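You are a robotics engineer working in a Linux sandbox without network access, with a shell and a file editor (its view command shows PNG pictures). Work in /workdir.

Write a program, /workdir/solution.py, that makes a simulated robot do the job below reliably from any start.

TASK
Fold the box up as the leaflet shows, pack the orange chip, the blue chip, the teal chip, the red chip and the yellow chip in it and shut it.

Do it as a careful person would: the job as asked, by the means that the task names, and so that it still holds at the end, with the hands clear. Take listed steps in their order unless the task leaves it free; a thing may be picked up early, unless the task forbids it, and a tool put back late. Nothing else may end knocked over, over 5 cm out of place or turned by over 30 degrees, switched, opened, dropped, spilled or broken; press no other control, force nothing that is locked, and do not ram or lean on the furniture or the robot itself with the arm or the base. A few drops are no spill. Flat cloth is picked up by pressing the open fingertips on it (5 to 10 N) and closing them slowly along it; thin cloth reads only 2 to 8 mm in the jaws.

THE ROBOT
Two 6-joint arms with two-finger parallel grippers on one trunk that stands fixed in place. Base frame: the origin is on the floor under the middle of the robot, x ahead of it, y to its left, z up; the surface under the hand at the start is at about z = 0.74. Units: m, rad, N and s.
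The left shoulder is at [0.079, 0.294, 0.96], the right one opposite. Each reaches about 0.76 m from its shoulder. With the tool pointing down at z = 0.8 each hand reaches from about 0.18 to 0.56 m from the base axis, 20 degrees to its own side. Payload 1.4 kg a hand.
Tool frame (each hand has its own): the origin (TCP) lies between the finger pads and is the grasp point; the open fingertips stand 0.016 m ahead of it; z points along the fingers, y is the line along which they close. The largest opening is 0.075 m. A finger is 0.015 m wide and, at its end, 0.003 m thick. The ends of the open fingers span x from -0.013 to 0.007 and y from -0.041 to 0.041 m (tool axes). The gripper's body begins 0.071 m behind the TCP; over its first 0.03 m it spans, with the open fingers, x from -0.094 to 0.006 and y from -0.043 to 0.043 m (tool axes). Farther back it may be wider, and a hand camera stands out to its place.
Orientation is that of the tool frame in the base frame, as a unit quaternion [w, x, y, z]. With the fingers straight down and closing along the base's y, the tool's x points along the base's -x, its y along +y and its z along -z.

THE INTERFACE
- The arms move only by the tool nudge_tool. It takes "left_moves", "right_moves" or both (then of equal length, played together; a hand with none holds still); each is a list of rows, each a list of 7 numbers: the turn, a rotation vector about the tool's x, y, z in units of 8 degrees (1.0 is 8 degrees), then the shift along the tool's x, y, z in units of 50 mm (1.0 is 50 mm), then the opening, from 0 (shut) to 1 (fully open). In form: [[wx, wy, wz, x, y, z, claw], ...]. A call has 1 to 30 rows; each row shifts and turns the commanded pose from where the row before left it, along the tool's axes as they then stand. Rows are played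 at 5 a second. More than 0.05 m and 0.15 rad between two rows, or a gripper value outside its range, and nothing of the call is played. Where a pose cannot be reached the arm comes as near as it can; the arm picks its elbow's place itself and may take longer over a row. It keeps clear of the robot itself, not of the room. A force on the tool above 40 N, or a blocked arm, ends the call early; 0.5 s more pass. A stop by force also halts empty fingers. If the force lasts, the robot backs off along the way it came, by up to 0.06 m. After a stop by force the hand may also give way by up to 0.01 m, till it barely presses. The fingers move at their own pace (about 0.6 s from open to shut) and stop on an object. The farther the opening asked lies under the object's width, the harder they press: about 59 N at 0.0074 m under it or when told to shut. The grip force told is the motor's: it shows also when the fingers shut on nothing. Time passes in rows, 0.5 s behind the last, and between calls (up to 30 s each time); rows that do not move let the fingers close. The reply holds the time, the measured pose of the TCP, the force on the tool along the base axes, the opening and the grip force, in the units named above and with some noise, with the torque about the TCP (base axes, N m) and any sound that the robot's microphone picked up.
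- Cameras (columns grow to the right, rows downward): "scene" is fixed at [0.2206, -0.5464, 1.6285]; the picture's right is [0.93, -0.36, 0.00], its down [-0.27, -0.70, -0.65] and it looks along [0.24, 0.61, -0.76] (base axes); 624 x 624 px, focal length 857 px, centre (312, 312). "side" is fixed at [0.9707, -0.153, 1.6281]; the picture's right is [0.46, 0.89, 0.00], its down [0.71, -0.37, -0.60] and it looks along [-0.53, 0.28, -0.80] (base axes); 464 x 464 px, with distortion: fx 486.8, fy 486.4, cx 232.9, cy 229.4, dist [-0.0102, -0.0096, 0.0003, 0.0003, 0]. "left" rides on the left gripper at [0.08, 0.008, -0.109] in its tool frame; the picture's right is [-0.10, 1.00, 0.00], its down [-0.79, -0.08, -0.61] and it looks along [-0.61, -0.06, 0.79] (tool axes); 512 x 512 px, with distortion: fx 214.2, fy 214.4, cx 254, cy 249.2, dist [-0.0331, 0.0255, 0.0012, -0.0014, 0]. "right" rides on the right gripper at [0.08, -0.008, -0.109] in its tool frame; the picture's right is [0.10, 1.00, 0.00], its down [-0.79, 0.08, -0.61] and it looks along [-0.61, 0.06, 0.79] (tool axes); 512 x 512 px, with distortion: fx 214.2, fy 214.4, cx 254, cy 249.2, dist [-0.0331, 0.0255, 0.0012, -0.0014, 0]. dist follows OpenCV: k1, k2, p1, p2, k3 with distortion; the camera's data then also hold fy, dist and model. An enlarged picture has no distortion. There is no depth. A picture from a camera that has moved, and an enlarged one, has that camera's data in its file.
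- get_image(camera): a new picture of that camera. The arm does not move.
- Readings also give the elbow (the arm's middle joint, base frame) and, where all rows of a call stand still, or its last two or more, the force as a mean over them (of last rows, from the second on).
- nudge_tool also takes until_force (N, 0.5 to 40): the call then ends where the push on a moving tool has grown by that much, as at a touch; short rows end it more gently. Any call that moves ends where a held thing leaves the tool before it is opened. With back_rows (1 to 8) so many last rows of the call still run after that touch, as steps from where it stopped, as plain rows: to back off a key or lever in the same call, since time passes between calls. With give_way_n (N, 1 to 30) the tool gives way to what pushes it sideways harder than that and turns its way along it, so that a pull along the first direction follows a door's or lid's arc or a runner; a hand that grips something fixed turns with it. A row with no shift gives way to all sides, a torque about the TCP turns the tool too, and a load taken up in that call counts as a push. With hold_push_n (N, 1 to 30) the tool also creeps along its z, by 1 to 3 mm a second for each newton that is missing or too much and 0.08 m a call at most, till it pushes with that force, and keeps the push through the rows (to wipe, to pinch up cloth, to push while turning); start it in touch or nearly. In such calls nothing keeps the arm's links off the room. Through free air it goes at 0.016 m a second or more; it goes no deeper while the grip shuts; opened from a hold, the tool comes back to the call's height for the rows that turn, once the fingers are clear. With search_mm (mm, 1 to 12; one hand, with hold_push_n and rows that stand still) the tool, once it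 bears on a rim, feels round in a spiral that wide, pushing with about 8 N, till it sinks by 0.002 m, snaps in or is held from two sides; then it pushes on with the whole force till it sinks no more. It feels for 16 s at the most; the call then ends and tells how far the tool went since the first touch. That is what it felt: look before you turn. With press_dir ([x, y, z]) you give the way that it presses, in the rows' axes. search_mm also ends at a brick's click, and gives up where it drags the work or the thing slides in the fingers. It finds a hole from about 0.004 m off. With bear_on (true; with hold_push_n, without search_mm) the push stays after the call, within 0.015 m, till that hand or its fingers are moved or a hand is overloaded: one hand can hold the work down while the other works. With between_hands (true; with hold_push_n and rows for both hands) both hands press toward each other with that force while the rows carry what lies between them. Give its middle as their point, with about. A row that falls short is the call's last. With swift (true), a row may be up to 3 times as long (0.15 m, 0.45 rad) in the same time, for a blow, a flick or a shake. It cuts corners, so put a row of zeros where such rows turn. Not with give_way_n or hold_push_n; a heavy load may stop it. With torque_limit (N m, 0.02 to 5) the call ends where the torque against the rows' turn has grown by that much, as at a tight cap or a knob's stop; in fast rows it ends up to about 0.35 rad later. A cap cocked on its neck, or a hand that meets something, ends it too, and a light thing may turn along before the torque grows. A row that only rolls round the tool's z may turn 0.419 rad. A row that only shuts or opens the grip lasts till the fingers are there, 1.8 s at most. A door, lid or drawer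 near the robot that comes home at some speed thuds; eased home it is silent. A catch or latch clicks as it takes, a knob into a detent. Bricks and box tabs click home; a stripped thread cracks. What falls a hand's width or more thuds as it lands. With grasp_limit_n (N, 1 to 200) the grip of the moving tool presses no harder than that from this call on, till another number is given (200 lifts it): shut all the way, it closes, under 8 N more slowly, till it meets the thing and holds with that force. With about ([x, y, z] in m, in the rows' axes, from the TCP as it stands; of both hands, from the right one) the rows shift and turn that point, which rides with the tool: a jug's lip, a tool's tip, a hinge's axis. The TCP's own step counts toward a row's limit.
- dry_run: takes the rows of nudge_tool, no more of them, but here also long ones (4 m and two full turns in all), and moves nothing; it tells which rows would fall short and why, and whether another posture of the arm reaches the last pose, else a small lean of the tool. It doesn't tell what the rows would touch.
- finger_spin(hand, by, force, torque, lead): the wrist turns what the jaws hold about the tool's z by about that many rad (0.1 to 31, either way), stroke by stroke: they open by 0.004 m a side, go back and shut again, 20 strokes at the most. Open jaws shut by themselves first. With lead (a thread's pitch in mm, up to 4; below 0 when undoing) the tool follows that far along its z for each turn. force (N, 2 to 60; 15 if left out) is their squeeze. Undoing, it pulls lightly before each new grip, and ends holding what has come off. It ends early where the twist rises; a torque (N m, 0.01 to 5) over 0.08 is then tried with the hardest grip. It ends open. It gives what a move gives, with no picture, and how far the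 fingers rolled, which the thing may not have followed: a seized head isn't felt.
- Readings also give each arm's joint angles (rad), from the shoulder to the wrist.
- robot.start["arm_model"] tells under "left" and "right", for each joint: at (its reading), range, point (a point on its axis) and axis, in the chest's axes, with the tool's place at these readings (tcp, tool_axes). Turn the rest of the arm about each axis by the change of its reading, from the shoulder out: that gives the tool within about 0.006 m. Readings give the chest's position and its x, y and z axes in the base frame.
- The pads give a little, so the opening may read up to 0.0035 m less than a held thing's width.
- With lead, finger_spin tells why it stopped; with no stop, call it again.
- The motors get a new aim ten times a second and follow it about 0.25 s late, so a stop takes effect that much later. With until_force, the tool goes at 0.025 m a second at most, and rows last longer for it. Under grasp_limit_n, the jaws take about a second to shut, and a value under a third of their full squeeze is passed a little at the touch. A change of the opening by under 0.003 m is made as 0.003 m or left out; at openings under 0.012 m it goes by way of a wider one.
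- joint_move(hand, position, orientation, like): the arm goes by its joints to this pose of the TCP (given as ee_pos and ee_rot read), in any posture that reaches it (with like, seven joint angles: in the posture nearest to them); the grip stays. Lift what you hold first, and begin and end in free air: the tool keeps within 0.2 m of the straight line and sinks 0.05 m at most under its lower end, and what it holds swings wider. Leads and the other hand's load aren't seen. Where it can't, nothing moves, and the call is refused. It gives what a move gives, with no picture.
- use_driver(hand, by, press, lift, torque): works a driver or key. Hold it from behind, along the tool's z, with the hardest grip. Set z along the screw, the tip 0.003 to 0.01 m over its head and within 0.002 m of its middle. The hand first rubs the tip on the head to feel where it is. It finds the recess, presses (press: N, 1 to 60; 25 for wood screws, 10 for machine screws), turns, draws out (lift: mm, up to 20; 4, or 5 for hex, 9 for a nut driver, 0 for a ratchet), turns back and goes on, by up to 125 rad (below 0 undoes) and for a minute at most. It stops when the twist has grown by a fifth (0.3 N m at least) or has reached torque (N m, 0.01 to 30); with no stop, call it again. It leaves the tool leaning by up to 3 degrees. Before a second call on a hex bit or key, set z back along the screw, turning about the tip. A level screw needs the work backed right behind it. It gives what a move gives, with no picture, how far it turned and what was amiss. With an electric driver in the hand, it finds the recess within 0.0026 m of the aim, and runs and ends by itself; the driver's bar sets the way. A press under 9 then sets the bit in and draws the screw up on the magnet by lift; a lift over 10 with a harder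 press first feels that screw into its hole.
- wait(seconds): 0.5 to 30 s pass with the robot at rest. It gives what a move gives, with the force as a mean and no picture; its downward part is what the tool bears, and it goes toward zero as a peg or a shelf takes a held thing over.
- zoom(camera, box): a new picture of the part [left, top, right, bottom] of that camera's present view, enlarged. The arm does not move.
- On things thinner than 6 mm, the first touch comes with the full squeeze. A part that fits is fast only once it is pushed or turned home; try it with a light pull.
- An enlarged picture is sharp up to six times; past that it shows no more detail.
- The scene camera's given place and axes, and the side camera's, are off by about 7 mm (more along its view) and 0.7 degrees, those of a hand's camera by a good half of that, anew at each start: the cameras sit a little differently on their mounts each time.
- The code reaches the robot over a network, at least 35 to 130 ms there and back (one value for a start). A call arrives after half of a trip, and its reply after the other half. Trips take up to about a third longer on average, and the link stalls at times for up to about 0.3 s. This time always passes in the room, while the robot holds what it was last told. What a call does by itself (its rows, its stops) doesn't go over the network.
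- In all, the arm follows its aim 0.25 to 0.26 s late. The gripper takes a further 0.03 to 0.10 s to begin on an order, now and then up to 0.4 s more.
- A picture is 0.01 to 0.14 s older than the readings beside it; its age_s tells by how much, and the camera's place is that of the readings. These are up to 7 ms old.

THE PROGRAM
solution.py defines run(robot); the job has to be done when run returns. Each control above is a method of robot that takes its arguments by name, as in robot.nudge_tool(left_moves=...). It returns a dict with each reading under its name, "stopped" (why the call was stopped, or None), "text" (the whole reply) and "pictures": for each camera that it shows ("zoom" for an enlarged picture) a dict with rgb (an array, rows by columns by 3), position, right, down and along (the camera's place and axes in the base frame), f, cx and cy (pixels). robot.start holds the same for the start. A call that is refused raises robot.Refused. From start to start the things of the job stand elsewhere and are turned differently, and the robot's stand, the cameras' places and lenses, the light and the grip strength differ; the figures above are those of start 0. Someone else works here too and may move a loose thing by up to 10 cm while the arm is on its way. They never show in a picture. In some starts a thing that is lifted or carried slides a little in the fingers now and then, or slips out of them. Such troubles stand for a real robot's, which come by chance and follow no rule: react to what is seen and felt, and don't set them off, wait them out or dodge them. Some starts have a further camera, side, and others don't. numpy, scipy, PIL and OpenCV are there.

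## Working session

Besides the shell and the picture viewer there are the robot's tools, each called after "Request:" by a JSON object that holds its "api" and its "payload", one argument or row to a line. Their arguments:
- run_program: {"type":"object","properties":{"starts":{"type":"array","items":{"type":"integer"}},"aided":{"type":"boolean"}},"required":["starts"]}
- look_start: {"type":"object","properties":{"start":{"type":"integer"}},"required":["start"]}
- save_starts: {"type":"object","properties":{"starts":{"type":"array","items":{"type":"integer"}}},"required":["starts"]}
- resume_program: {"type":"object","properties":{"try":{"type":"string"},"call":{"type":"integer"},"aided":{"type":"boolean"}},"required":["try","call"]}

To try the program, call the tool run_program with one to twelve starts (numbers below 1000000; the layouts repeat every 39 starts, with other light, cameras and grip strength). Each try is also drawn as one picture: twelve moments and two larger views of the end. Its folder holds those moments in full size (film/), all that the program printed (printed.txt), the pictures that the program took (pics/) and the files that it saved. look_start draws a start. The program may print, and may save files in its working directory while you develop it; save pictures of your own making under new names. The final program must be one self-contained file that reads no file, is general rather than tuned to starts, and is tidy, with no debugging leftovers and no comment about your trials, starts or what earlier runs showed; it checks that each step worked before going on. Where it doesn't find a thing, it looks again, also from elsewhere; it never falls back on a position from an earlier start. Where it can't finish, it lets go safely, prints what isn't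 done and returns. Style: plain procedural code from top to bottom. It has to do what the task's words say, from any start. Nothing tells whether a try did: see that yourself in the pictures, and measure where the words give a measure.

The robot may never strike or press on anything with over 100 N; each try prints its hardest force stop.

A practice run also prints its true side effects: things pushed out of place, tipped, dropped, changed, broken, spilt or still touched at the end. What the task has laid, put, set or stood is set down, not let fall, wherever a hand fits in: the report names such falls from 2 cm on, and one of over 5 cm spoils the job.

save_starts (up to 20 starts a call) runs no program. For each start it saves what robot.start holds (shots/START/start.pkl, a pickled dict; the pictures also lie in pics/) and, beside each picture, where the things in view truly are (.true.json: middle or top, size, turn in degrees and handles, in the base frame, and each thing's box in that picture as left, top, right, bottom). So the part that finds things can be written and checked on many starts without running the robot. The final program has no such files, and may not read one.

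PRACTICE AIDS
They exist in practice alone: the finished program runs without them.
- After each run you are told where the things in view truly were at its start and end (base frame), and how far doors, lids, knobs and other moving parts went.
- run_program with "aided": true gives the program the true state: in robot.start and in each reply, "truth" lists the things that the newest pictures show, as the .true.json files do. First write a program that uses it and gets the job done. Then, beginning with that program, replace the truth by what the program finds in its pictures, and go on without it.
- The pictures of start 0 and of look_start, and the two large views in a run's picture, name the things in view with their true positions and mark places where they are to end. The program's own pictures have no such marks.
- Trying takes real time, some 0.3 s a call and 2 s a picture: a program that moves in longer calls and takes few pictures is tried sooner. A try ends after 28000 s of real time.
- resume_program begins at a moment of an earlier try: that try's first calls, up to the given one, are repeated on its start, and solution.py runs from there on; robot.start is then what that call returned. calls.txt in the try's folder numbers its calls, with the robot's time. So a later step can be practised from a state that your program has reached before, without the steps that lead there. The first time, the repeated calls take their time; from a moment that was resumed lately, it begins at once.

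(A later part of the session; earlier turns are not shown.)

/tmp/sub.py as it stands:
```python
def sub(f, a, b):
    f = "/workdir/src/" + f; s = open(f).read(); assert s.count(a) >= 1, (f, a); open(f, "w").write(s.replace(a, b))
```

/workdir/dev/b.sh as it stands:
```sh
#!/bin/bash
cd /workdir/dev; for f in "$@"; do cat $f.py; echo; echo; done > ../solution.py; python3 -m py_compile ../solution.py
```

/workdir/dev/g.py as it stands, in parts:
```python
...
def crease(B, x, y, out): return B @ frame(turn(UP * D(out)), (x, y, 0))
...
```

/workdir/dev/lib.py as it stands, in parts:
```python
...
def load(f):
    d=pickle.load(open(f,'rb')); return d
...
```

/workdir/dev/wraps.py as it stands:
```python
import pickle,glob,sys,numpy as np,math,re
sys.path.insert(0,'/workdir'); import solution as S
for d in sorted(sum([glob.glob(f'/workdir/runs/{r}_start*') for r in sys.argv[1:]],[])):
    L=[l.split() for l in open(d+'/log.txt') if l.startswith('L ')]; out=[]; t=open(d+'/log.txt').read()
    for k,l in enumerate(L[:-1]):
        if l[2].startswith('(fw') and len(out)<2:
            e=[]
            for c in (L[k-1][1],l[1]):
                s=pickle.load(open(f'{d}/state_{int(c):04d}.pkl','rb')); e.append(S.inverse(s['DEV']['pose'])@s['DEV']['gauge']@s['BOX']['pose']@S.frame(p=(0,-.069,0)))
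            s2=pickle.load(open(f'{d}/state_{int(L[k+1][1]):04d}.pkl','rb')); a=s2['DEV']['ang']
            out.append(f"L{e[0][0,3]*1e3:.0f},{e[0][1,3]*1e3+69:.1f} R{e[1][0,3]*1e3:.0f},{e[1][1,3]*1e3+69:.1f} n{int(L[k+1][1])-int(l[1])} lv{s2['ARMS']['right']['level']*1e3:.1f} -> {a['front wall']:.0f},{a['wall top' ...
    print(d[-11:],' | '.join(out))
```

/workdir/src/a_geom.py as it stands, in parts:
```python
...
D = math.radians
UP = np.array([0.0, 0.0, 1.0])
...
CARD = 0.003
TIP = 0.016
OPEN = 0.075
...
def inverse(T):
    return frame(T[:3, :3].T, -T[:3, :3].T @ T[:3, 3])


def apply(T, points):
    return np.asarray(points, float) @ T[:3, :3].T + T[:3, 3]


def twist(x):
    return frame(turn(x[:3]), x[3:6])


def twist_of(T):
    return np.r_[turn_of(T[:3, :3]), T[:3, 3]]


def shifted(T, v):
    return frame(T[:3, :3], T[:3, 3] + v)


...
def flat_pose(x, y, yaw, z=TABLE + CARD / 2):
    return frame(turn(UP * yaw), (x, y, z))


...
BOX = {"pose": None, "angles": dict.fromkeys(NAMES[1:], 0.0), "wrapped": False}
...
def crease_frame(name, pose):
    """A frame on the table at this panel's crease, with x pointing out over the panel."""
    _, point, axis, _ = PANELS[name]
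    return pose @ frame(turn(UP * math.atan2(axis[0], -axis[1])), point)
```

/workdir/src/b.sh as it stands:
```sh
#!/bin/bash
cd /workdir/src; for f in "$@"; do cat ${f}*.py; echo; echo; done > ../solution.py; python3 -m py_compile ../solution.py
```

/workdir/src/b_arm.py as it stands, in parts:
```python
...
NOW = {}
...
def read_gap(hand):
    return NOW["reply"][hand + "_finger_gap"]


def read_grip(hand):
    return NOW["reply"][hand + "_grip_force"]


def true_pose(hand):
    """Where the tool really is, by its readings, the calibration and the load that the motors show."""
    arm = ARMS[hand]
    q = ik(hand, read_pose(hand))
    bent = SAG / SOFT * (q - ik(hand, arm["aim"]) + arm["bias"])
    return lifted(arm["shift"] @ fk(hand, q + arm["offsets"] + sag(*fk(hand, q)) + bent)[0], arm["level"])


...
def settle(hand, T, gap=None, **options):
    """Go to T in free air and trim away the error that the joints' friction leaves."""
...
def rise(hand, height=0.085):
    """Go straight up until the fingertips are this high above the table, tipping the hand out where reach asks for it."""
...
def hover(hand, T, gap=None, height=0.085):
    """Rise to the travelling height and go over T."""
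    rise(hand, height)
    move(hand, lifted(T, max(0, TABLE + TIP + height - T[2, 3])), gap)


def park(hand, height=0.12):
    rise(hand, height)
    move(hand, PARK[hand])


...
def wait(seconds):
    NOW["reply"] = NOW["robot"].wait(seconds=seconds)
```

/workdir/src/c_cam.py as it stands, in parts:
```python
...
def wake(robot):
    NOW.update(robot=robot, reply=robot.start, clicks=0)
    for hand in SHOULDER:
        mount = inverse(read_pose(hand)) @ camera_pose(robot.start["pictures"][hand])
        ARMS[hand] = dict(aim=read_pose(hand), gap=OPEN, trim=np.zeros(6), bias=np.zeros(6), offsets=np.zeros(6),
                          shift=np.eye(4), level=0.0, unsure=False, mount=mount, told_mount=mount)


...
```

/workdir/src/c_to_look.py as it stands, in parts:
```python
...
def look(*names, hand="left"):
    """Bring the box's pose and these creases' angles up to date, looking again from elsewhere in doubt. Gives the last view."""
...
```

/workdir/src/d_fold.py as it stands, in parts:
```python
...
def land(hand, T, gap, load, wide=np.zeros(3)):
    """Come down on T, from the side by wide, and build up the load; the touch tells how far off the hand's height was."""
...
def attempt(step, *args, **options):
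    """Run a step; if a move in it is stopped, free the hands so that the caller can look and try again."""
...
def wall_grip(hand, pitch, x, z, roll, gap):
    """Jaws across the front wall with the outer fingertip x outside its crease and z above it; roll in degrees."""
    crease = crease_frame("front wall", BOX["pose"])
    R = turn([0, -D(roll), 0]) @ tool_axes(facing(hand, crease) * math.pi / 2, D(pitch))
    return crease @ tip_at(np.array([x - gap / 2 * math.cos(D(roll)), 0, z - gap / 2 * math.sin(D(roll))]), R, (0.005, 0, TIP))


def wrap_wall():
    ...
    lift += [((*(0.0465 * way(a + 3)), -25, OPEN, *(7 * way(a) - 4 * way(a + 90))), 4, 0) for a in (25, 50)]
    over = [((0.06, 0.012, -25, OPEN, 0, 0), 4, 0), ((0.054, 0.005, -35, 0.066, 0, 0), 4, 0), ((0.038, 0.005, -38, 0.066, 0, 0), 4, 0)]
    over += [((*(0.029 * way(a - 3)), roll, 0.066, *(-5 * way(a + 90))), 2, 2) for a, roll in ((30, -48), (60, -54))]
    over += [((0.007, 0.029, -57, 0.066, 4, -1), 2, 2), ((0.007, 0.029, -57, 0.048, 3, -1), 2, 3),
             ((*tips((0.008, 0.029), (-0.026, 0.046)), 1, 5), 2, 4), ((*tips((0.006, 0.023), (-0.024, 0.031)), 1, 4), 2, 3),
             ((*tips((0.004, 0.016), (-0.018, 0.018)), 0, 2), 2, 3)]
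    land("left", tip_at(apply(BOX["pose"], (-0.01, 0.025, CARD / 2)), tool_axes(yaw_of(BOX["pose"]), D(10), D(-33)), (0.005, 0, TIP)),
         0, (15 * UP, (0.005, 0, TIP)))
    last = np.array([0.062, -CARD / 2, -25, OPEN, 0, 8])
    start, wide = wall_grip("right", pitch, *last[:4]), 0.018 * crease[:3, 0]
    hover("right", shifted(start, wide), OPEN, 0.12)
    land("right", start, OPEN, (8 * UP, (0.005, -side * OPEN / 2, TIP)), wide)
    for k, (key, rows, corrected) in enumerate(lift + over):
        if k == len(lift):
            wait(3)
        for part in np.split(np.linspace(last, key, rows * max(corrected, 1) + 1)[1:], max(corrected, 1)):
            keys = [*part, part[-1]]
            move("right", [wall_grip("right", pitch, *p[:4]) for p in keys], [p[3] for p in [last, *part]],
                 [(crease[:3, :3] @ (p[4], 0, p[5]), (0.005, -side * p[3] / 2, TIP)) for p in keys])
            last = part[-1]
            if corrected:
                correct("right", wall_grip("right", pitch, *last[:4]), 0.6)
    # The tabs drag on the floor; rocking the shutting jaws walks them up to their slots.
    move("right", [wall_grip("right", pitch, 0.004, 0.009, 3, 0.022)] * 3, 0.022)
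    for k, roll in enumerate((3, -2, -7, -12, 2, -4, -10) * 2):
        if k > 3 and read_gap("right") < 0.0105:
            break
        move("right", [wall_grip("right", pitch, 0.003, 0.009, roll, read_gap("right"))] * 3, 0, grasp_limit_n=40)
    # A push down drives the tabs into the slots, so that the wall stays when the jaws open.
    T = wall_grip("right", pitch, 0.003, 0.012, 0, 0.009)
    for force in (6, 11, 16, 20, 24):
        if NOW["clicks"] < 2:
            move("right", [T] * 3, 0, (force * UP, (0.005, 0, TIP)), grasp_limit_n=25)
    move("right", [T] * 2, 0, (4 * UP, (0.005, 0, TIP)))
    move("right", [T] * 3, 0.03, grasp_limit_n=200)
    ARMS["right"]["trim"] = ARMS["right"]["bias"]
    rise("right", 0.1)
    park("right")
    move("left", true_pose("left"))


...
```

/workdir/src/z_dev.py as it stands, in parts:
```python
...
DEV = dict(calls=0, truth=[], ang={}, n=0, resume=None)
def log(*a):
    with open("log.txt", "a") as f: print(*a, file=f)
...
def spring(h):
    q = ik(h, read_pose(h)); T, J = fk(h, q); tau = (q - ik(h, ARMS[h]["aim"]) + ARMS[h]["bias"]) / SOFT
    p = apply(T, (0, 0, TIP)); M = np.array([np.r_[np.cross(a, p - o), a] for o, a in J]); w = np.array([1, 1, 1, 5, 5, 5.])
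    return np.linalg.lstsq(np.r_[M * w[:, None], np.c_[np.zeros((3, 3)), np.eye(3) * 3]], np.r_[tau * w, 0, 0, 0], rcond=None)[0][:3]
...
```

```bash
cd /workdir/src; cat c_see_box.py; cat z_dev.py; cat x1.py; cat ../dev/q.sh ../dev/l.sh
```

```text
# ---------------------------------------------------------------- seeing the box

SLOTS = [np.array([(s * 34.7, -64.2), (s * 71.6, -64.2), (s * 71.6, -59.8), (s * 34.7, -59.8)][::-s]) / 1000 for s in (1, -1)]
TURNS = 12
# Where creases that hang on one another tend to end up.
WRAPPED = {"front wall": 89, "wall top": 84, "inner wall": 96, "right front ear": 90, "left front ear": 90, "right side": 89, "left side": 89}
GUESSES = [WRAPPED, {"front wall": 0, "wall top": 15, "inner wall": 0}, {"front wall": 0, "wall top": 45, "inner wall": 0},
           {"front wall": 30, "wall top": 75, "inner wall": 5}, {"front wall": 55, "wall top": 75, "inner wall": 45},
           {"back wall": 35, "lid": 0}, {"back wall": 57, "lid": 54, "flap": 30}, {"back wall": 88, "lid": 70, "flap": 30},
           {"back wall": 88, "lid": 93, "flap": 86}]


def make_plan():
    """The flat blank as a picture at two pixels a mm, in which each panel has its number and the rest is -1."""
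    plan = np.full((1000, 1000), -1, np.int16)
    for k, outline in [*enumerate(panel[3] for panel in PANELS.values()), *((-1, slot) for slot in SLOTS)]:
        cv2.fillPoly(plan, [np.int32((outline * 2000 + (500, 400)) * 16)], k, shift=4)
    return plan


def panel_at(points):
    return PLAN[tuple(np.clip(points[..., k] * 2000 + zero + 0.5, 0, 999).astype(int) for k, zero in ((1, 400), (0, 500)))]


def make_edges():
    """Points on both faces along all cut edges and creases: their panel, place, outward way, face and whether on a crease."""
    rows = []
    for k, (parent, _, _, outline) in enumerate(PANELS.values()):
        for ring in [outline] + SLOTS * (k == 0):
            for a, b in zip(ring, np.roll(ring, -1, 0)):
                out, count = unit((b[1] - a[1], a[0] - b[0])), int(np.linalg.norm(b - a) / 0.005 + 0.3)
                for p in a + np.outer((np.arange(count) + 0.5) / max(count, 1), b - a):
                    beyond = panel_at(p + 0.001 * out)
                    crease = beyond >= 0 and NAMES[beyond] == parent
                    if beyond < 0 or crease:
                        rows += [(k, *(p - crease * face * 0.0012 * out), face * CARD / 2, *out, 0, face, crease) for face in (1, -1)]
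    rows = np.array(rows)
    return dict(panel=rows[:, 0].astype(int), point=rows[:, 1:4], out=rows[:, 4:7], face=rows[:, 7], crease=rows[:, 8] > 0)


PLAN = make_plan()
EDGES = make_edges()


def hidden(points, eye, frames, own=-1):
    """Which points the box's panels, other than their own, hide from the eye."""
    local, eyes = ((p - frames[:, None, :3, 3]) @ frames[:, :3, :3] for p in (points, eye))
    t = local[..., 2] / (local[..., 2] - eyes[..., 2] + 1e-9)
    number = np.arange(len(NAMES))[:, None]
    crossed = panel_at(local[..., :2] + t[..., None] * (eyes - local)[..., :2]) == number
    return (crossed & (t > 0) & (t < 1) & (number != own)).any(0)


def edge_points(pose, angles, eye=None):
    """The box's edge points and their directions in the base frame, and which of them an eye at that place sees."""
    frames, k = np.array(list(panel_frames(pose, angles).values())), EDGES["panel"]
    R = frames[k, :3, :3]
    points = np.einsum("nij,nj->ni", R, EDGES["point"]) + frames[k, :3, 3]
    along = np.einsum("nij,nj->ni", R, np.cross(UP, EDGES["out"]))
    if eye is None:
        return points, along
    ray = np.einsum("nji,nj->ni", R, eye - points)
    seen = (ray[:, 2] * EDGES["face"] > 0) | (np.sum(ray * EDGES["out"], 1) > 0)
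    seen &= ~EDGES["crease"] | (np.array([0] + [angles[name] for name in NAMES[1:]])[k] > 45)
    seen &= points[:, 2] > TABLE - 0.003
    seen[seen] = ~hidden(points[seen], eye, frames, k[seen])
    return points, along, seen


def prepare(view):
    """Add to a view its gradients, and maps of how near each pixel lies to an edge of each direction, at three widths."""
    g = np.log(cv2.GaussianBlur(view["rgb"].astype(np.float32), (0, 0), 0.8) + 10)
    warm = g[..., 0] - g[..., 2]
    planes = np.dstack([g.mean(2), 0.8 * cv2.GaussianBlur(warm, (0, 0), 0.8)])
    gx, gy = (cv2.Sobel(planes, cv2.CV_32F, *order, scale=1 / 8) for order in ((1, 0), (0, 1)))
    xx, xy, yy = (gx * gx).sum(2), (gx * gy).sum(2), (gy * gy).sum(2)
    strength, way = np.sqrt(np.hypot(xx - yy, 2 * xy)), np.arctan2(2 * xy, xx - yy) / 2
    v, u = np.indices(warm.shape, np.float32)
    ridge = np.all([strength >= cv2.remap(strength, u + s * np.cos(way), v + s * np.sin(way), cv2.INTER_LINEAR) for s in (1, -1)], 0)
    # The gripper is grey and shows below its fingertips.
    tips = project(view, apply(inverse(view["mount"]), [(0.006, s * OPEN / 2, TIP + 0.002) for s in (1, -1)]))
    free = cv2.erode(np.uint8((v < tips[:, 1].min()) | (warm > 0.33) | (warm < -0.55)), np.ones((7, 7)), borderValue=0) > 0
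    faint = max(0.011, 1.9 * np.median(strength[free]))
    maps = np.zeros((3, TURNS, *warm.shape), np.float32)
    for k in range(TURNS):
        aligned = ridge & free & (np.cos(2 * (way - k * math.pi / TURNS)) > math.cos(D(34)))
        for least in (faint, 2.5 * faint):
            distance = cv2.distanceTransform(np.uint8(~(aligned & (strength > least))), cv2.DIST_L2, 5)
            for level, width in enumerate((5, 2.2, 1)):
                near = np.exp(-0.5 * np.minimum(distance / width, 5) ** 2)
                maps[level, k] += (near - 0.7 * cv2.blur(near, (31, 31)) - 0.15) * free / 2
    view.update(gradients=np.dstack([gx, gy]), free=free, faint=faint, maps=maps)
    return view


def pixels(view, points, along):
    """Where points show in a view, and the direction across their edges there."""
    c = apply(inverse(view["pose"]), points)
    uv = project(view, c)
    t = project(view, c + 0.001 * along @ view["pose"][:3, :3]) - uv
    return uv, np.arctan2(t[..., 0], -t[..., 1])


def read_map(view, level, uv, across):
    rows, columns = view["free"].shape
    u, v = np.clip(uv[..., 0] + 0.5, 0, columns - 1).astype(int), np.clip(uv[..., 1] + 0.5, 0, rows - 1).astype(int)
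    return view["maps"][level][np.round(across * TURNS / math.pi).astype(int) % TURNS, v, u]


def agreement(view, pose, angles, level, known=True):
    """How much of the box's edges, posed and folded like this, lies on edges of the picture."""
    points, along, seen = edge_points(pose, angles, view["pose"][:3, 3])
    weight = known * np.where(EDGES["crease"], 0.3, 1) / np.repeat(np.maximum(seen[::2] * 1 + seen[1::2], 1), 2)
    return read_map(view, level, *pixels(view, points[seen], along[seen])) @ weight[seen]


def search(view, points, along, pose, reach, spin, level=0, count=4):
    """The best few places for a rigid set of edge points, within reach and spin (degrees) of pose."""
    step = (0.006, 0.0025, 0.001)[level] * np.linalg.norm(pose[:3, 3] - view["pose"][:3, 3]) * 900 / view["f"]
    middle, size = points.mean(0), np.linalg.norm(points - points.mean(0), axis=1).mean()
    shifts = np.arange(-math.ceil(reach / step), math.ceil(reach / step) + 1) * step
    grid = np.array([(x, y, 0) for x in shifts for y in shifts])
    spins = np.linspace(-D(spin), D(spin), 2 * math.ceil(D(spin) * size / step) + 1)
    moves, scores = [hinge(middle, UP, a) for a in spins], []
    for T in moves:
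        turned = apply(T, points)
        uv = project(view, np.float32(apply(inverse(view["pose"]), turned)) + np.float32(grid @ view["pose"][:3, :3])[:, None])
        if reach > 0.1:
            across = pixels(view, turned + grid[:, None], along @ T[:3, :3].T)[1]
        else:
            across = pixels(view, turned, along @ T[:3, :3].T)[1]
        scores.append(read_map(view, level, uv, across).sum(1))
    scores = np.reshape(scores, (len(spins), len(shifts), len(shifts)))
    peaks = np.flatnonzero(scores == maximum_filter(scores, 5))
    return [shifted(moves[k // len(grid)], grid[k % len(grid)]) @ pose for k in peaks[np.argsort(-scores.flat[peaks])[:count]]]


def known_edges(creases):
    """Which edge points do not hang on any of these creases."""
    def hangs(name):
        return name is not None and (name in creases or hangs(PANELS[name][0]))

    return np.array([not hangs(name) for name in NAMES])[EDGES["panel"]]


def place_box(view, pose, angles, reach, spin, known):
    """The box's best pose within reach and spin of this one, by its known edge points."""
    def best(pose, reach, spin, level, count):
        points, along, seen = edge_points(pose, angles, view["pose"][:3, 3])
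        use = np.flatnonzero(seen & known)[::(5, 2, 1)[level]]
        return search(view, points[use], along[use], pose, reach, spin, level, count)

    poses = [best(pose, 0.007, 2.5, 1, 1)[0] for pose in best(pose, reach, spin, 0, 4 if reach < 0.05 else 10)]
    return max(poses, key=lambda pose: agreement(view, pose, angles, 1, known))


def refine(view, pose, angles, known, loose={}, camera=(D(0.1), 0.0006), widths=(3, 2, 1.5, 1.5)):
    """Fit the camera, the box's pose and the loose creases (name: spread in degrees) to the nearest edges of the picture.

    Gives the view with its camera refitted, the pose, the angles, the share of edge points that fit and the fit's information.
    """
    spread = np.r_[np.repeat(camera, 3), [0.02, 0.02, 0.2] if camera[1] < 0.01 else [1e-6] * 3, list(loose.values())]

    def state(x):
        x = x * spread
        return (dict(view, pose=view["pose"] @ twist(x[:6])), pose @ flat_pose(*x[6:9], z=0),
                {**angles, **{name: angles[name] + d for name, d in zip(loose, x[9:])}})

    def where(x):
        moved, *box = state(x)
        return pixels(moved, *(part[seen] for part in edge_points(*box)))

    x = np.zeros(len(spread))
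    for width in widths:
        moved, *box = state(x)
        points, along, seen = edge_points(*box, moved["pose"][:3, 3])
        uv = np.clip(pixels(moved, points, along)[0] + 0.5, 0, np.array(view["free"].shape[::-1]) - 1).astype(int)
        seen &= known & view["free"][uv[:, 1], uv[:, 0]]
        if seen.sum() < 60:
            return dict(view=view, pose=pose, angles=angles, share=0)
        uv, across = where(x)
        n = np.c_[np.cos(across), np.sin(across)]
        steps = np.linspace(-width - 1, width + 1, 25)
        line = np.float32(uv[:, None] + steps[:, None] * n[:, None])
        g = cv2.remap(view["gradients"], line[..., 0], line[..., 1], cv2.INTER_LINEAR)
        r = np.linalg.norm(g[..., :2] * n[:, None, :1] + g[..., 2:] * n[:, None, 1:], axis=2)
        peak = (r[:, 1:-1] >= r[:, :-2]) & (r[:, 1:-1] > r[:, 2:]) & (r[:, 1:-1] > view["faint"])
        worth = peak * np.minimum(r[:, 1:-1] / view["faint"], 3) * np.exp(-0.5 * (steps[1:-1] / width * 1.5) ** 2)
        offset, found = steps[1:-1][worth.argmax(1)], worth.max(1) > 0
        J = np.array([np.sum((where(x + 1e-3 * d)[0] - uv) * n, 1) * 1e3 for d in np.eye(len(x))]).T
        dx = np.zeros(len(x))
        for scale in (width, width / 2, width / 2.5):
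            weight = found / (1 + ((offset - J @ dx) / scale) ** 2) ** 2 / (2.5 * scale) ** 2
            information = J.T @ (J * weight[:, None]) + np.eye(len(x))
            dx = np.linalg.solve(information, J.T @ (weight * offset) - x)
        x = x + dx
    moved, pose, angles = state(x)
    return dict(view=moved, pose=pose, angles=angles, share=np.mean(found & (abs(offset - J @ dx) < 1)),
                information=information / np.outer(spread, spread))


def fit_blank(view, pose, reach, spin):
    """Fit the camera, which may be degrees off, to the flat blank somewhere near pose; None if the blank does not show."""
    flat, known = dict.fromkeys(NAMES[1:], 0), known_edges([])
    points, along, seen = edge_points(pose, flat, view["pose"][:3, 3])
    use = np.flatnonzero(seen & (EDGES["face"] > 0))[::3]
    for tilt in ((0, 0), (1, 0), (-1, 0), (0, 1), (0, -1)):
        tilted = dict(view, pose=view["pose"] @ frame(turn(D(4) * np.array([*tilt, 0]))))
        fits = [refine(tilted, place, flat, known, camera=(0.07, 0.02), widths=(16, 12, 9, 6, 4))
                for place in search(tilted, points[use], along[use], pose, reach, spin, count=3 if spin < 90 else 10)]
        fit = max(fits, key=lambda fit: agreement(fit["view"], fit["pose"], flat, 1))
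        fit = refine(fit["view"], fit["pose"], flat, known, camera=(0.03, 0.01), widths=(4, 3, 2, 1.5, 1.5))
        if fit["share"] > 0.7 and agreement(fit["view"], fit["pose"], flat, 1) > 60:
            return fit
    return None


def worth(fits, angles, levels=(1, 2)):
    return sum(agreement(fit["view"], fit["pose"], angles, level) for fit in fits for level in levels)


def scan(fits, angles, name, span, step, levels):
    """The angles with this crease at its best within span of where it is; a change has to earn a little."""
    choices = [{**angles, name: angles[name] + change} for change in np.arange(-span, span + 1, step)
               if change == 0 or angles[name] + change > -3 or name == "flap"]
    return max(choices, key=lambda choice: worth(fits, choice, levels) - 0.05 * abs(choice[name] - angles[name]))


def loose_creases(names):
    """The creases, besides these, that are bent and not locked in the front wall."""
    return [name for name, angle in BOX["angles"].items() if angle > 3 and name not in names and not (BOX["wrapped"] and name in WRAPPED)]


def fit_box(view, names):
    """Find the box in a view by all of it that does not hang on the named creases; None if it does not show there."""
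    known, bent = known_edges(names), loose_creases(names)
    fits = []
    for reach, spin, least in ((0.03, 12, 0.6), (0.14, 40, 0.48), (0.25, 180, 0.6)):
        fit = dict(view=view, pose=place_box(view, BOX["pose"], BOX["angles"], reach, spin, known))
        angles = BOX["angles"]
        for name in bent:
            angles = scan([fit], angles, name, 14, 2, [1])
        fits.append(refine(view, fit["pose"], angles, known, dict.fromkeys(bent, 3)))
        fit = max(fits, key=lambda fit: agreement(fit["view"], fit["pose"], fit["angles"], 1, known))
        if fit["share"] > least:
            return fit
    return None


def fit_creases(fits, names):
    """The named creases' angles by all these views, as a last fit, and by how much that beats any other reading."""
    angles = fits[-1]["angles"]
    if len(names) == 1:
        # A crease that was bent further seldom stands lower than before, and never stays far past square.
        choices = [{**angles, names[0]: a} for a in range(-2, 112, 1 if names[0] == "back wall" else 2)]
        worths = np.array([worth(fits, choice) - 0.5 * np.clip(angles[names[0]] - 8 - choice[names[0]], 0, 16)
                           - max(0, choice[names[0]] - 96) for choice in choices])
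    else:
        choices = [angles] + [{**angles, **guess} for guess in GUESSES if names[0] in guess]
        for span, step, levels in ((18, 3, (0, 1)), (6, 1.5, (1, 2))):
            for name in names:
                choices = [scan(fits, choice, name, span, step, levels) for choice in choices]
        worths = np.array([worth(fits, choice) for choice in choices])
    best = choices[worths.argmax()]
    others = [w for w, choice in zip(worths, choices) if abs(choice[names[0]] - best[names[0]]) > 9]
    fit = refine(fits[-1]["view"], fits[-1]["pose"], best, known_edges([]), dict.fromkeys(names, 1.5), widths=(2, 1.5))
    return fit, worths.max() - max(others, default=0)
# ---------------------------------------------------------------- dev hooks
import glob, os, pickle, sys, traceback
DEV = dict(calls=0, truth=[], ang={}, n=0, resume=None)
def log(*a):
    with open("log.txt", "a") as f: print(*a, file=f)
TRUE_NAME = {n: "box " + n.replace("flap", "lid flap").replace(" wing", " lid wing") for n in NAMES[1:]}
def absorb(r):
    if not isinstance(r, dict) or not r.get("truth"): return
    DEV["truth"] = r["truth"]
    for t in r["truth"]:
        for n, tn in TRUE_NAME.items():
            if t["name"] == tn: DEV["ang"][n] = t["now"]; DEV.setdefault("when", {})[n] = DEV["calls"]
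        if t["name"] == "box": DEV["pose"] = flat_pose(*t["centre"][:2], D(t["yaw"])); DEV["tilt"] = t["tilt"]
        if t["name"].endswith("chip"): DEV[t["name"]] = t
class Spy:
    def __init__(self, robot): self.r = robot; self.start = robot.start; self.Refused = robot.Refused
    def __getattr__(self, k):
        def call(**kw):
            DEV["calls"] += 1; r = getattr(self.r, k)(**kw); absorb(r)
            if k == "joint_move": log("   sync", DEV["calls"], kw["hand"], "was off", (twist_of(inverse(ARMS[kw["hand"]]["aim"]) @ read_pose(kw["hand"])) * [57, 57, 57, 1e3, 1e3, 1e3]).round(1), r["stopped"] or ""); DEV["time"] = r["time"]
            if k == "nudge_tool":
                DEV["time"] = r["time"]
                note = " ".join(l for l in r["text"].split("\n") if l and not re.match(r"(stops so|time|left_|right_|chest|truth|\w+ joints allow)", l))
                if note and "passed its limit" not in note: log("   >", DEV["calls"], note[:DEV.get("long", 400 if "held" in note else 70)])
            if k == "wait": DEV["time"] = r["time"]
            return r
        return call
STOP_AT = None
_take_view = take_view
def take_view(hand, points):
    view = _take_view(hand, points); os.makedirs("views", exist_ok=True); DEV["views"] = DEV.get("views", 0) + 1
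    f = sys._getframe(1); who = []
    while f: who.append(f); f = f.f_back
    kind = next(f for f in who if f.f_code.co_name in ("look", "sight_blank", "find_blank", "find_chip", "find_board") and "hand" in f.f_locals or f.f_code.co_name.startswith("find_"))
    pickle.dump(dict(view={k: v for k, v in view.items() if k not in ("maps", "gradients", "free")}, kind={"sight_blank": "cal", "find_chip": "chip", "find_board": "board"}.get(kind.f_code.co_name, kind.f_code.co_name),
                     names=kind.f_locals.get("names"), colour=kind.f_locals.get("colour"), before=dict(BOX, angles=dict(BOX["angles"])), truth=DEV["truth"], board=dict(BOARD), gauge=DEV.get("gauge"),
                     true_pose=DEV.get("pose"), true_angles=dict(DEV["ang"]), when=dict(DEV.get("when", {})), call=DEV["calls"]), open(f"views/{DEV['calls']:04d}.pkl", "wb"))
    return view
def brief(ang): return " ".join(f"{''.join(w[0] for w in n.split()) if ' ' in n else n}={a:.0f}" for n, a in ang.items() if abs(a) > 1.5)
def save_state():
    pics = {k: dict(p, rgb=np.zeros((len(p["rgb"]), 1, 3), np.uint8)) for k, p in NOW["robot"].start["pictures"].items()}
    pickle.dump(dict(ARMS=ARMS, BOX=BOX, BOARD=BOARD, CHIPS=CHIPS, DEV=DEV, NOW={k: v for k, v in NOW.items() if k != "robot"}, name=DEV["step"], pictures=pics), open(f"state_{DEV['calls']:04d}.pkl", "wb"))
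_look = look
def look(*names, hand="left"):
    before, call, n = BOX["pose"], DEV["calls"], DEV.get("views", 0); r = _look(*names, hand=hand); save_state(); out = []
    for name in names:
        t = DEV["ang"].get(name) if DEV.get("when", {}).get(name, 0) > call else None; a = BOX["angles"][name]
        out.append(f"{''.join(w[0] for w in name.split())}{a:.0f}" + ("?" if t is None and "gauge" in DEV else "" if t is None or abs(t - a) < 4 else f"/{t:.0f}"))
    moved = (inverse(before) @ BOX["pose"])[:2, 3] * 1000
    if np.linalg.norm(moved) > 6: out.append("mv%.0f,%.0f" % tuple(moved))
    if "gauge" in DEV:
        e = inverse(DEV["pose"]) @ DEV["gauge"] @ BOX["pose"]
        if np.linalg.norm(e[:2, 3]) > .0035 or abs(yaw_of(e)) > .02: out.append("err%.0f,%.0f,%.0f" % (*e[:2, 3] * 1000, math.degrees(yaw_of(e))))
        if DEV["tilt"]: out.append(f"tilt{DEV['tilt']}")
    log("L", DEV["calls"], DEV.pop("last", "")[:12].replace("roll_up", "r").replace("sweep_ear", "e").replace(":True", "+").replace(":False", "") + "(" + " ".join(out) + ")" + "*" * (DEV["views"] - n - 1))
    log("#", DEV["calls"], BOX["pose"][:2, 3].round(3), round(math.degrees(yaw_of(BOX["pose"]))), brief(BOX["angles"]), "| true", brief(DEV["ang"]))
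    return r
_sight_chip = sight_chip
def sight_chip(view, colour, near, reach):
    c = _sight_chip(view, colour, near, reach); t = DEV.get(colour + " chip")
    log("   ", colour, "none" if c is None else ("in %.0f,%.0f,%.0f" % (*apply(inverse(BOX["pose"]), c[:3, 3])[:2] * 1000, (math.degrees(yaw_of(c) - yaw_of(BOX["pose"])) + 45) % 90 - 45) if in_box(c[:3, 3]) else "at %.0f,%.0f" % tuple(c[:2, 3] * 1000))
        + (" e%.0f,%.0f,%.0f" % tuple((apply(DEV["gauge"], c[:3, 3]) + .008 * UP - t["centre"]) * 1000) + (f" tilt{t['tilt']}" if t["tilt"] else "") if t and "gauge" in DEV else ""))
    return c
_persist = persist
def persist(step, *args):
    name = " ".join([step.__name__, *args])
    if DEV["resume"]:
        if DEV["resume"] != name: return
        DEV["resume"] = None
    if STOP_AT == name: raise Stuck("dev stop")
    DEV["step"] = name; save_state()
    log(f"== {name} @{DEV['calls']} t={DEV.get('time', 0):.0f} lv", *[round(a["level"] * 1000) for a in ARMS.values()])
    def traced(*a):
        try: return step(*a)
        except Exception as e:
            log("   ERR", repr(e)[:120], [(f.name, f.lineno) for f in traceback.extract_tb(e.__traceback__)][1:5]); raise
    _persist(traced, *args)
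    if name == "calibrate" and "pose" in DEV:
        DEV["gauge"] = DEV["pose"] @ inverse(BOX["pose"]); log("   gauge", ((DEV["pose"] - BOX["pose"])[:2, 3] * 1000).round(), round(math.degrees(yaw_of(DEV["gauge"])), 1))
_wake = wake
def wake(robot):
    spy = Spy(robot); absorb(robot.start); NOW["robot"] = spy
    if robot.start["time"] == 0: _wake(spy)
    if robot.start["time"] > 0:
        states = [pickle.load(open(f, "rb")) for f in sorted(glob.glob("/workdir/runs/*_start" + os.getcwd().split("start")[-1] + "/state_*.pkl"))[::-1][:400]]
        s = min((s for s in states if s["DEV"].get("time")), key=lambda s: abs(s["DEV"]["time"] - robot.start["time"]))
        ARMS.update(s["ARMS"]); BOX.update(s["BOX"]); BOARD.update(s["BOARD"]); CHIPS.update(s["CHIPS"]); DEV.update(s["DEV"], resume=s["name"]); NOW.update(s["NOW"]); spy.start = dict(robot.start, pictures=s["pictures"])
        for a in ARMS.values(): a.setdefault("level", 0.0); a.setdefault("unsure", True)
        log("resume dt", robot.start["time"] - s["DEV"]["time"])
        if abs(s["DEV"]["time"] - robot.start["time"]) > 1.5:
            log("inexact resume"); r = robot.start; NOW["reply"] = r
            for h, a in ARMS.items():
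                a.update(aim=read_pose(h), gap=min(read_gap(h), OPEN), trim=a["bias"]); spy.joint_move(hand=h, position=r[h + "_ee_pos"], orientation=r[h + "_ee_rot"], like=r[h + "_joint angles"])
            absorb(r)
def keep(rgb):
    DEV["shown"] = DEV.get("shown", 0) + 1; cv2.imwrite(f"s{DEV['shown']:02d}.png", rgb[..., ::-1])
def show(hand, box=(130, 90, 380, 340)): keep(NOW["robot"].zoom(camera=hand, box=list(box))["pictures"]["zoom"]["rgb"])
def spring(h):
    q = ik(h, read_pose(h)); T, J = fk(h, q); tau = (q - ik(h, ARMS[h]["aim"]) + ARMS[h]["bias"]) / SOFT
    p = apply(T, (0, 0, TIP)); M = np.array([np.r_[np.cross(a, p - o), a] for o, a in J]); w = np.array([1, 1, 1, 5, 5, 5.])
    return np.linalg.lstsq(np.r_[M * w[:, None], np.c_[np.zeros((3, 3)), np.eye(3) * 3]], np.r_[tau * w, 0, 0, 0], rcond=None)[0][:3]
def tell(tag, h, name, *names):
    C = crease_frame(name, DEV["pose"]); T = inverse(C) @ true_pose(h); g = read_gap(h); tips = sorted((apply(T, (.004, k * g / 2, TIP)) * 1000 for k in (1, -1)), key=lambda p: p[0])
    log("  ", tag, "I", tips[0].round(1), "O", tips[1][::2].round(1), "psi", round(math.degrees(math.atan2(T[0, 2], -T[2, 2]))), "F", (C[:3, :3].T @ spring(h)).round(), "box", (DEV["pose"][:2, 3] * 1000).round(), round(NOW["reply"][h + "_contact_force"][2]), "G", round(read_grip(h)), f"g{g*1000:.1f}", *[DEV["ang"].get(n) for n in (name, *names)], f"tilt{DEV['tilt']}" if DEV["tilt"] else "")
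_attempt = attempt
def attempt(step, *args, **options):
    def traced(*a, **k):
        try: return step(*a, **k)
        except Blocked as e:
            log("   BLOCKED", step.__name__, re.sub(r"stopped in | hand|the force on the tool passed its limit at|\(the re.*", "", str(e))[:70], [f.lineno for f in traceback.extract_tb(e.__traceback__)][1:3]); raise
    r = _attempt(traced, *args, **options)
    if step is not view_from_above: DEV["last"] = step.__name__ + ("" if r is None else f":{r}")
    return r
_fit_arms = fit_arms
def fit_arms(sightings):
    e = _fit_arms(sightings)
    if len(sightings) > 16 and sightings[-1][0] == "left":
        log("   cal", len(e), "right", sum(s[0] == "right" for s in sightings), "worst", np.sort(e)[-4:].round())
        for h, a in ARMS.items(): log("#  ", h, np.degrees(a["offsets"]).round(1), (a["shift"][:2, 3] * 1000).round(), (twist_of(inverse(a["told_mount"]) @ a["mount"]) * [57, 57, 57, 1e3, 1e3, 1e3]).round(1))
    return e
def peek(tag, names=("back wall", "lid", "flap", "right wing", "left wing"), cams=("side", "scene"), half=0.13, kept=True):
    for cam in cams:
        if cam in NOW["robot"].start["pictures"]:
            p = NOW["robot"].start["pictures"][cam]; c = apply(inverse(camera_pose(p)), apply(DEV["pose"], (0, 0.01, .04))); u, v = project(p, c); h = half * p["f"] / c[2]; n = len(p["rgb"])
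            u, v = np.clip((u, v), h, n - h); rgb = NOW["robot"].zoom(camera=cam, box=[int(u - h), int(v - h), int(u + h), int(v + h)])["pictures"]["zoom"]["rgb"].copy()
            if kept: cv2.putText(rgb, str(tag), (4, 24), 0, .9, (255, 255, 0), 2); keep(rgb); kept = False
    call = DEV["calls"] - len(cams)
    log("  ", tag, *[f"{n[0]}{n.split()[-1][0]}={DEV['ang'].get(n)}" + "?" * (DEV["when"].get(n, 0) <= call) for n in names], "box", (DEV["pose"][:2, 3] * 1000).round(), round(math.degrees(yaw_of(DEV["pose"]))), f"tilt{DEV['tilt']}" if DEV["tilt"] else "",
        *[x for h in ARMS for x in (h[0], (apply(inverse(DEV["pose"]) @ true_pose(h), (0, 0, TIP)) * 1000).round(), (DEV["pose"][:3, :3].T @ spring(h)).round())])
_move = move
def move(hand, *a, **k):
    try: return _move(hand, *a, **k)
    finally:
        f = sys._getframe(1)
        if f.f_code.co_name in ("wrap_wall", "rise") and hand == "right" and DEV.get("peek", 1):
            C = crease_frame("front wall", DEV["pose"]); T = inverse(C) @ DEV["gauge"] @ true_pose("right"); g = read_gap("right")
            tips = sorted((apply(T, (.005, k * g / 2, TIP)) * 1000 for k in (1, -1)), key=lambda p: p[0])
            if f.f_lineno - f.f_code.co_firstlineno != 31: log(f.f_code.co_name[0] + str(f.f_lineno - f.f_code.co_firstlineno), f.f_locals.get("k"), "I", tips[0][::2].round(), "O", tips[1][::2].round(), "F", (C[:3, :3].T @ spring("right")).round()[::2], "G", round(read_grip("right")), f"g{g*1000:.1f}",
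                *[round(DEV["ang"].get(n)) for n in ("front wall", "wall top", "inner wall")], "box", (1000 * (inverse(BOX["pose"]) @ inverse(DEV["gauge"]) @ DEV["pose"])[:2, 3]).round(), DEV["tilt"] or "")
def run(robot):
    wake(robot); DEV["step"] = DEV["resume"]
    s = pickle.load(open("/workdir/runs/112_start61/state_0482.pkl", "rb")); by_left = s["BOX"]["pose"]
    apart = twist_of(inverse(BOX["pose"]) @ by_left); BOX["pose"] = BOX["pose"] @ twist(apart / 2)
    attempt(wrap_wall); park("right"); look("front wall", "wall top", "inner wall")
cd /workdir/runs; d=$(ls | tail -1); echo $d; grep -a -v "^#\|sync\|held thing" $d/log.txt | cut -c1-150 | sed 's/\.\]/]/g; s/\. / /g; s/  */ /g' | head -${1:-60}
#!/bin/bash
python3 - "$@" <<'P'
import sys,re,os
for d in sys.argv[1:]:
    print("#####",d); out=[]
    for l in open(d+"/log.txt"):
        l=l.rstrip()
        if l.startswith("L "): out.append(l.split(" ",2)[2] if not os.environ.get("C") else l[2:].replace(" ",":",1))
        elif l.startswith("=="): out.append("\n"+l[3:])
        elif l.startswith("   sync") or l.startswith("#") or "held thing" in l and ">" in l[:5] and not os.environ.get("H"): pass
        else: out.append("{"+re.sub(r"\s+"," ",l.strip())[:int(os.environ.get('W',100))]+"}")
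    print(" ".join(out)[:int(os.environ.get('N',5000))]); print(open(d+"/printed.txt").read()[-300:])
P
```

```bash
cd /workdir/runs; ls | tail -4; cat /tmp/sub.py; ../dev/q.sh 70; python3 ../dev/wraps.py 112 | cut -c1-200
```

```text
112_start67
112_start68
113_start61
114_start61
def sub(f, a, b):
    f = "/workdir/src/" + f; s = open(f).read(); assert s.count(a) >= 1, (f, a); open(f, "w").write(s.replace(a, b))
114_start61
resume dt 0.0
w37 13 I [-20 12] O [ 2 13] F [0 5] G 8 g22.6 89 98 60 box [-2 -3] 
w41 0 I [-20 13] O [ 0 14] F [1 6] G 29 g20.4 91 88 72 box [-2 -3] 
w41 1 I [-13 14] O [ 2 14] F [1 5] G 29 g15.6 90 77 89 box [-2 -3] 
w41 2 I [-10 15] O [ 2 14] F [1 5] G 31 g12.2 89 73 99 box [-2 -3] 
w41 3 I [-10 15] O [ 3 12] F [0 4] G 33 g12.5 89 72 102 box [-2 -3] 
w41 4 I [-12 12] O [-1 13] F [1 5] G 28 g11.8 91 69 105 box [-2 -3] 
w41 5 I [-7 13] O [ 2 12] F [-0 3] G 28 g9.1 90 71 109 box [-2 -3] 
w46 6 I [-8 13] O [ 1 13] F [-0 6] G 28 g8.9 90 74 107 box [-2 -3] 
w46 6 I [-8 11] O [ 1 12] F [-1 11] G 28 g8.9 90 75 106 box [-2 -3] 
 > 537 heard: click, click
w46 6 I [-6 9] O [3 9] F [-1 15] G 28 g9.1 90 80 101 box [-2 -3] 
w47 6 I [-7 11] O [ 2 11] F [-1 3] G 28 g8.9 90 80 101 box [-2 -3] 
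w48 6 I [-16 10] O [14 11] F [-0 -1] G 0 g30.0 89 80 99 box [-2 -3] 
r7 None I [-22 95] O [ 8 95] F [-2 -6] G 0 g30.0 89 80 99 box [-2 -3] 
r7 None I [-21 112] O [ 9 112] F [-1 -4] G 0 g30.0 89 80 99 box [-2 -3] 
L 550 wrap_wall(fw90 wt82 iw96)
112_start53 L1,1.1 R2,2.0 n61 lv-1.3 -> 89,83,96
112_start57 L1,-0.9 R2,0.5 n57 lv-2.0 -> 52,54,61 | L1,0.7 R2,-0.1 n55 lv-7.0 -> 53,53,64
112_start58 L1,0.8 R1,3.1 n65 lv-1.1 -> 90,70,108
112_start59 L0,0.8 R2,3.8 n54 lv-2.9 -> 0,58,-2 | L1,1.2 R3,2.2 n62 lv-0.9 -> 89,82,96
112_start60 L0,-0.2 R-0,1.4 n61 lv-1.3 -> 53,61,55 | L0,-1.2 R-0,-0.7 n55 lv-7.0 -> 89,81,98
112_start61 L1,-1.0 R2,0.7 n58 lv-1.9 -> 52,62,54 | L1,0.4 R2,0.7 n55 lv-7.0 -> 52,59,56
112_start62 L1,-1.4 R4,0.7 n63 lv-6.9 -> 89,71,104 | L2,0.8 R4,1.3 n55 lv-7.0 -> 53,59,55
112_start63 L-1,0.2 R2,2.3 n62 lv-2.0 -> 90,70,106
112_start64 L1,-0.6 R2,2.6 n62 lv-1.8 -> 54,62,54 | L0,-1.5 R2,2.2 n55 lv-7.0 -> 53,60,54
112_start65 
112_start67 L-0,-0.6 R3,-1.4 n60 lv-1.5 -> 90,70,107
112_start68 L-1,1.1 R2,0.9 n54 lv-1.5 -> 90,70,108
```

```bash
cd /workdir/src; cat > /tmp/e.py <<'E'
exec(open('/tmp/sub.py').read())
sub("d_fold.py", '''    last = np.array([0.062, -CARD / 2, -25, OPEN, 0, 8])
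    start, wide = wall_grip("right", pitch, *last[:4]), 0.018 * crease[:3, 0]
    hover("right", shifted(start, wide), OPEN, 0.12)
    land("right", start, OPEN, (8 * UP, (0.005, -side * OPEN / 2, TIP)), wide)
    for k, (key, rows, corrected) in enumerate(lift + over):
        if k == len(lift):
            wait(3)
''', '''    if BOX["angles"]["front wall"] < 30:
        last, wide = np.array([0.062, -CARD / 2, -25, OPEN, 0, 8]), 0.018 * crease[:3, 0]
        start = wall_grip("right", pitch, *last[:4])
        hover("right", shifted(start, wide), OPEN, 0.12)
        land("right", start, OPEN, (8 * UP, (0.005, -side * OPEN / 2, TIP)), wide)
    else:
        last, lift, over = np.array([0.05, 0.025, -48, 0.066, 0, 0]), [], over[3:]
        hover("right", wall_grip("right", pitch, *last[:4]), 0.066, 0.12)
        settle("right", wall_grip("right", pitch, *last[:4]))
    for k, (key, rows, corrected) in enumerate(lift + over):
        if k == len(lift):
            wait(3)
''')
sub("d_fold.py", '''    for force in (6, 11, 16, 20, 24):
        if NOW["clicks"] < 2:
''', '''    for force in (6, 11, 16, 20, 24, 28):
        if force <= 20 or NOW["clicks"] < 2:
''')
sub("d_fold.py", '''    rise("right", 0.1)
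    park("right")
''', '''    rise("right", 0.07)
    park("right")
''')
E
python3 /tmp/e.py
cat > x1.py <<'E'
_move = move
def move(hand, *a, **k):
    try: return _move(hand, *a, **k)
    finally:
        f = sys._getframe(1)
        if f.f_code.co_name in ("wrap_wall", "rise") and hand == "right" and DEV.get("peek", 1):
            C = crease_frame("front wall", DEV["pose"]); T = inverse(C) @ DEV["gauge"] @ true_pose("right"); g = read_gap("right")
            tips = sorted((apply(T, (.005, k * g / 2, TIP)) * 1000 for k in (1, -1)), key=lambda p: p[0])
            if f.f_lineno - f.f_code.co_firstlineno > 38 or f.f_locals.get("corrected") and np.allclose(f.f_locals["part"][-1], f.f_locals["key"]): log(f.f_code.co_name[0] + str(f.f_lineno - f.f_code.co_firstlineno), f.f_locals.get("k"), "I", tips[0][::2].round(), "O", tips[1][::2].round(), "F", (C[:3, :3].T @ spring("right")).round()[::2], "G", round(read_grip("right")), f"g{g*1000:.1f}",
                *[round(DEV["ang"].get(n)) for n in ("front wall", "wall top", "inner wall")], "box", (1000 * (inverse(BOX["pose"]) @ inverse(DEV["gauge"]) @ DEV["pose"])[:2, 3]).round(), DEV["tilt"] or "")
def run(robot):
    wake(robot); DEV["step"] = DEV["resume"]
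    s = pickle.load(open("/workdir/runs/112_start61/state_0482.pkl", "rb")); by_left = s["BOX"]["pose"]
    apart = twist_of(inverse(BOX["pose"]) @ by_left); BOX["pose"] = BOX["pose"] @ twist(apart / 2) @ flat_pose(0, DY, D(DA), 0)
    attempt(wrap_wall); park("right"); look("front wall", "wall top", "inner wall")
DY, DA = 0.003, 0
E
./b.sh a_ b_ c_ d_ e_ z_ x1; rm -f /workdir/runs/11[34]_start61/state_*.pkl
```

```text
(no output)
```

Request:
{"api": "resume_program", "payload": {
  "try": "112_start61",
  "call": 487,
  "aided": true
}}

```text
start 61: the program ran to its end; ended at 1082 s after 67 calls; force stops 0; side effects: none; picture: runs/115_start61/film.png
truly, at the start (base frame, m): box middle [0.437, 0.172, 0.741], turned -66.0 degrees; orange chip middle [0.663, -0.286, 0.757], turned 66.0 degrees; box inside top [0.438, 0.173, 0.743], turned -66.0 degrees; blue chip middle [0.664, -0.186, 0.757], turned 61.0 degrees; teal chip middle [0.585, -0.246, 0.757], turned 63.0 degrees; red chip middle [0.586, -0.146, 0.757], turned 67.0 degrees; yellow chip middle [0.506, -0.207, 0.757], turned 60.0 degrees; box inner wall middle [0.306, 0.114, 0.741], turned to 0.0 degrees (shut 90.0, open 0.0); box wall top middle [0.329, 0.124, 0.741], turned to -0.0 degrees (shut 90.0, open 0.0); box front wall middle [0.353, 0.135, 0.741], turned to -0.0 degrees (shut 90.0, open 0.0); box right front ear middle [0.399, 0.025, 0.741], turned to -0.0 degrees (shut 90.0, open 0.0); box left front ear middle [0.302, 0.242, 0.741], turned to -0.0 degrees (shut 90.0, open 0.0); box right side middle [0.485, 0.063, 0.741], turned to 0.0 degrees (shut 90.0, open 0.0); box left side middle [0.388, 0.281, 0.741], turned to 0.0 degrees (shut 90.0, open 0.0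); box back wall middle [0.52, 0.21, 0.741], turned to -0.0 degrees (shut 90.0, open 0.0); box right back ear middle [0.568, 0.101, 0.741], turned to 0.0 degrees (shut 90.0, open 0.0)
truly, at the end (base frame, m): box middle [0.343, 0.233, 0.741], turned 21.0 degrees; orange chip middle [0.663, -0.286, 0.757], turned 66.0 degrees; box inside top [0.342, 0.235, 0.743], turned 21.0 degrees; blue chip middle [0.664, -0.186, 0.757], turned 61.0 degrees; teal chip middle [0.585, -0.246, 0.757], turned 63.0 degrees; red chip middle [0.586, -0.146, 0.757], turned 67.0 degrees; yellow chip middle [0.506, -0.207, 0.757], turned 60.0 degrees; box wall top middle [0.367, 0.172, 0.787], turned to 80.9 degrees (shut 90.0, open 0.0); box left front ear middle [0.304, 0.147, 0.765], turned to 89.6 degrees (shut 90.0, open 0.0); box inner wall middle [0.366, 0.175, 0.765], turned to 98.1 degrees (shut 90.0, open 0.0); box front wall middle [0.368, 0.169, 0.764], turned to 89.4 degrees (shut 90.0, open 0.0); box left side middle [0.253, 0.198, 0.764], turned to 88.8 degrees (shut 90.0, open 0.0); box right front ear middle [0.431, 0.197, 0.765], turned to 89.6 degrees (shut 90.0, open 0.0); box left back ear middle [0.251, 0.271, 0.764], turned to 83.8 degrees (shut 90.0, open 0.0); box right side middle [0.433, 0.269, 0.764], turned to 88.8 degrees (shut 90.0, open 0.0); box right back ear middle [0.385, 0.323, 0.764], turned to 84.1 degrees (shut 90.0, open 0.0)
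truly, parts that move: box inner wall turns from 90 (shut) to 0 (open) degrees: 0 at the start, 0 to 109.6 on the way, 98.1 at the end; box wall top turns from 90 (shut) to 0 (open) degrees: -0 at the start, -0 to 98.9 on the way, 80.9 at the end; box front wall turns from 90 (shut) to 0 (open) degrees: -0 at the start, -0 to 93.2 on the way, 89.4 at the end; box right front ear turns from 90 (shut) to 0 (open) degrees: -0 at the start, -0 to 108.7 on the way, 89.6 at the end; box left front ear turns from 90 (shut) to 0 (open) degrees: -0 at the start, -0 to 114.8 on the way, 89.6 at the end; box right side turns from 90 (shut) to 0 (open) degrees: 0 at the start, 0 to 88.8 on the way, 88.8 at the end; box left side turns from 90 (shut) to 0 (open) degrees: 0 at the start, 0 to 91.7 on the way, 88.8 at the end; box back wall turns from 90 (shut) to 0 (open) degrees: -0 at the start, -0.2 to 0.3 on the way, 0.1 at the end
```

```bash
cd /workdir; dev/q.sh 50
```

```text
115_start61
resume dt 0.0
w36 7 I [-21 63] O [23 14] F [ 8 -0] G 3 g65.5 42 68 1 box [-1 -5] 
w36 8 I [-27 74] O [13 22] F [ 7 -2] G 3 g65.8 66 68 1 box [-1 -5] 
w36 9 I [-31 80] O [ 5 25] F [ 6 -3] G 2 g65.8 81 65 1 box [-1 -5] 
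w36 10 I [-28 77] O [-2 36] F [5 1] G 1 g48.2 93 60 1 box [-1 -5] 
w36 11 I [-32 48] O [ 3 30] F [-0 3] G 0 g39.4 86 85 4 box [-1 -5] 
w36 12 I [-31 35] O [-0 27] F [2 7] G 8 g32.2 88 97 14 box [-1 -5] 
w36 13 I [-22 15] O [-0 14] F [-0 3] G 4 g21.6 90 99 56 box [-1 -5] 
w42 13 I [-23 11] O [ 1 13] F [1 5] G 7 g23.3 90 98 58 box [-1 -5] 
w46 0 I [-22 11] O [-0 12] F [1 5] G 28 g22.3 91 96 60 box [-1 -5] 
w46 1 I [-18 13] O [-0 13] F [1 5] G 31 g18.2 89 88 74 box [-1 -5] 
w46 2 I [-13 14] O [ 1 12] F [2 5] G 28 g14.6 89 79 88 box [-1 -5] 
w46 3 I [-11 15] O [ 2 13] F [1 5] G 29 g13.2 89 74 97 box [-1 -5] 
w46 4 I [-14 11] O [-1 11] F [1 5] G 34 g13.2 91 71 100 box [-1 -5] 
w46 5 I [-10 12] O [-1 12] F [1 4] G 32 g9.6 90 70 108 box [-2 -6] 
w51 6 I [-12 12] O [-3 12] F [-0 7] G 26 g9.4 90 69 110 box [-2 -6] 
w51 6 I [-11 11] O [-2 11] F [-0 12] G 24 g8.9 90 74 107 box [-1 -6] 
 > 537 heard: click, click
w51 6 I [-10 8] O [-1 8] F [-1 15] G 25 g9.1 90 80 100 box [-1 -6] 
w51 6 I [-9 3] O [0 3] F [-1 16] G 24 g9.1 90 81 100 box [-1 -6] 
w52 6 I [-10 10] O [-1 11] F [-0 4] G 25 g9.1 90 81 100 box [-1 -6] 
w53 6 I [-17 4] O [13 5] F [-0 -1] G 0 g30.0 89 81 98 box [-1 -6] 
L 554 wrap_wall(fw89 wt86/81 iw96 mv1,-7)*
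```

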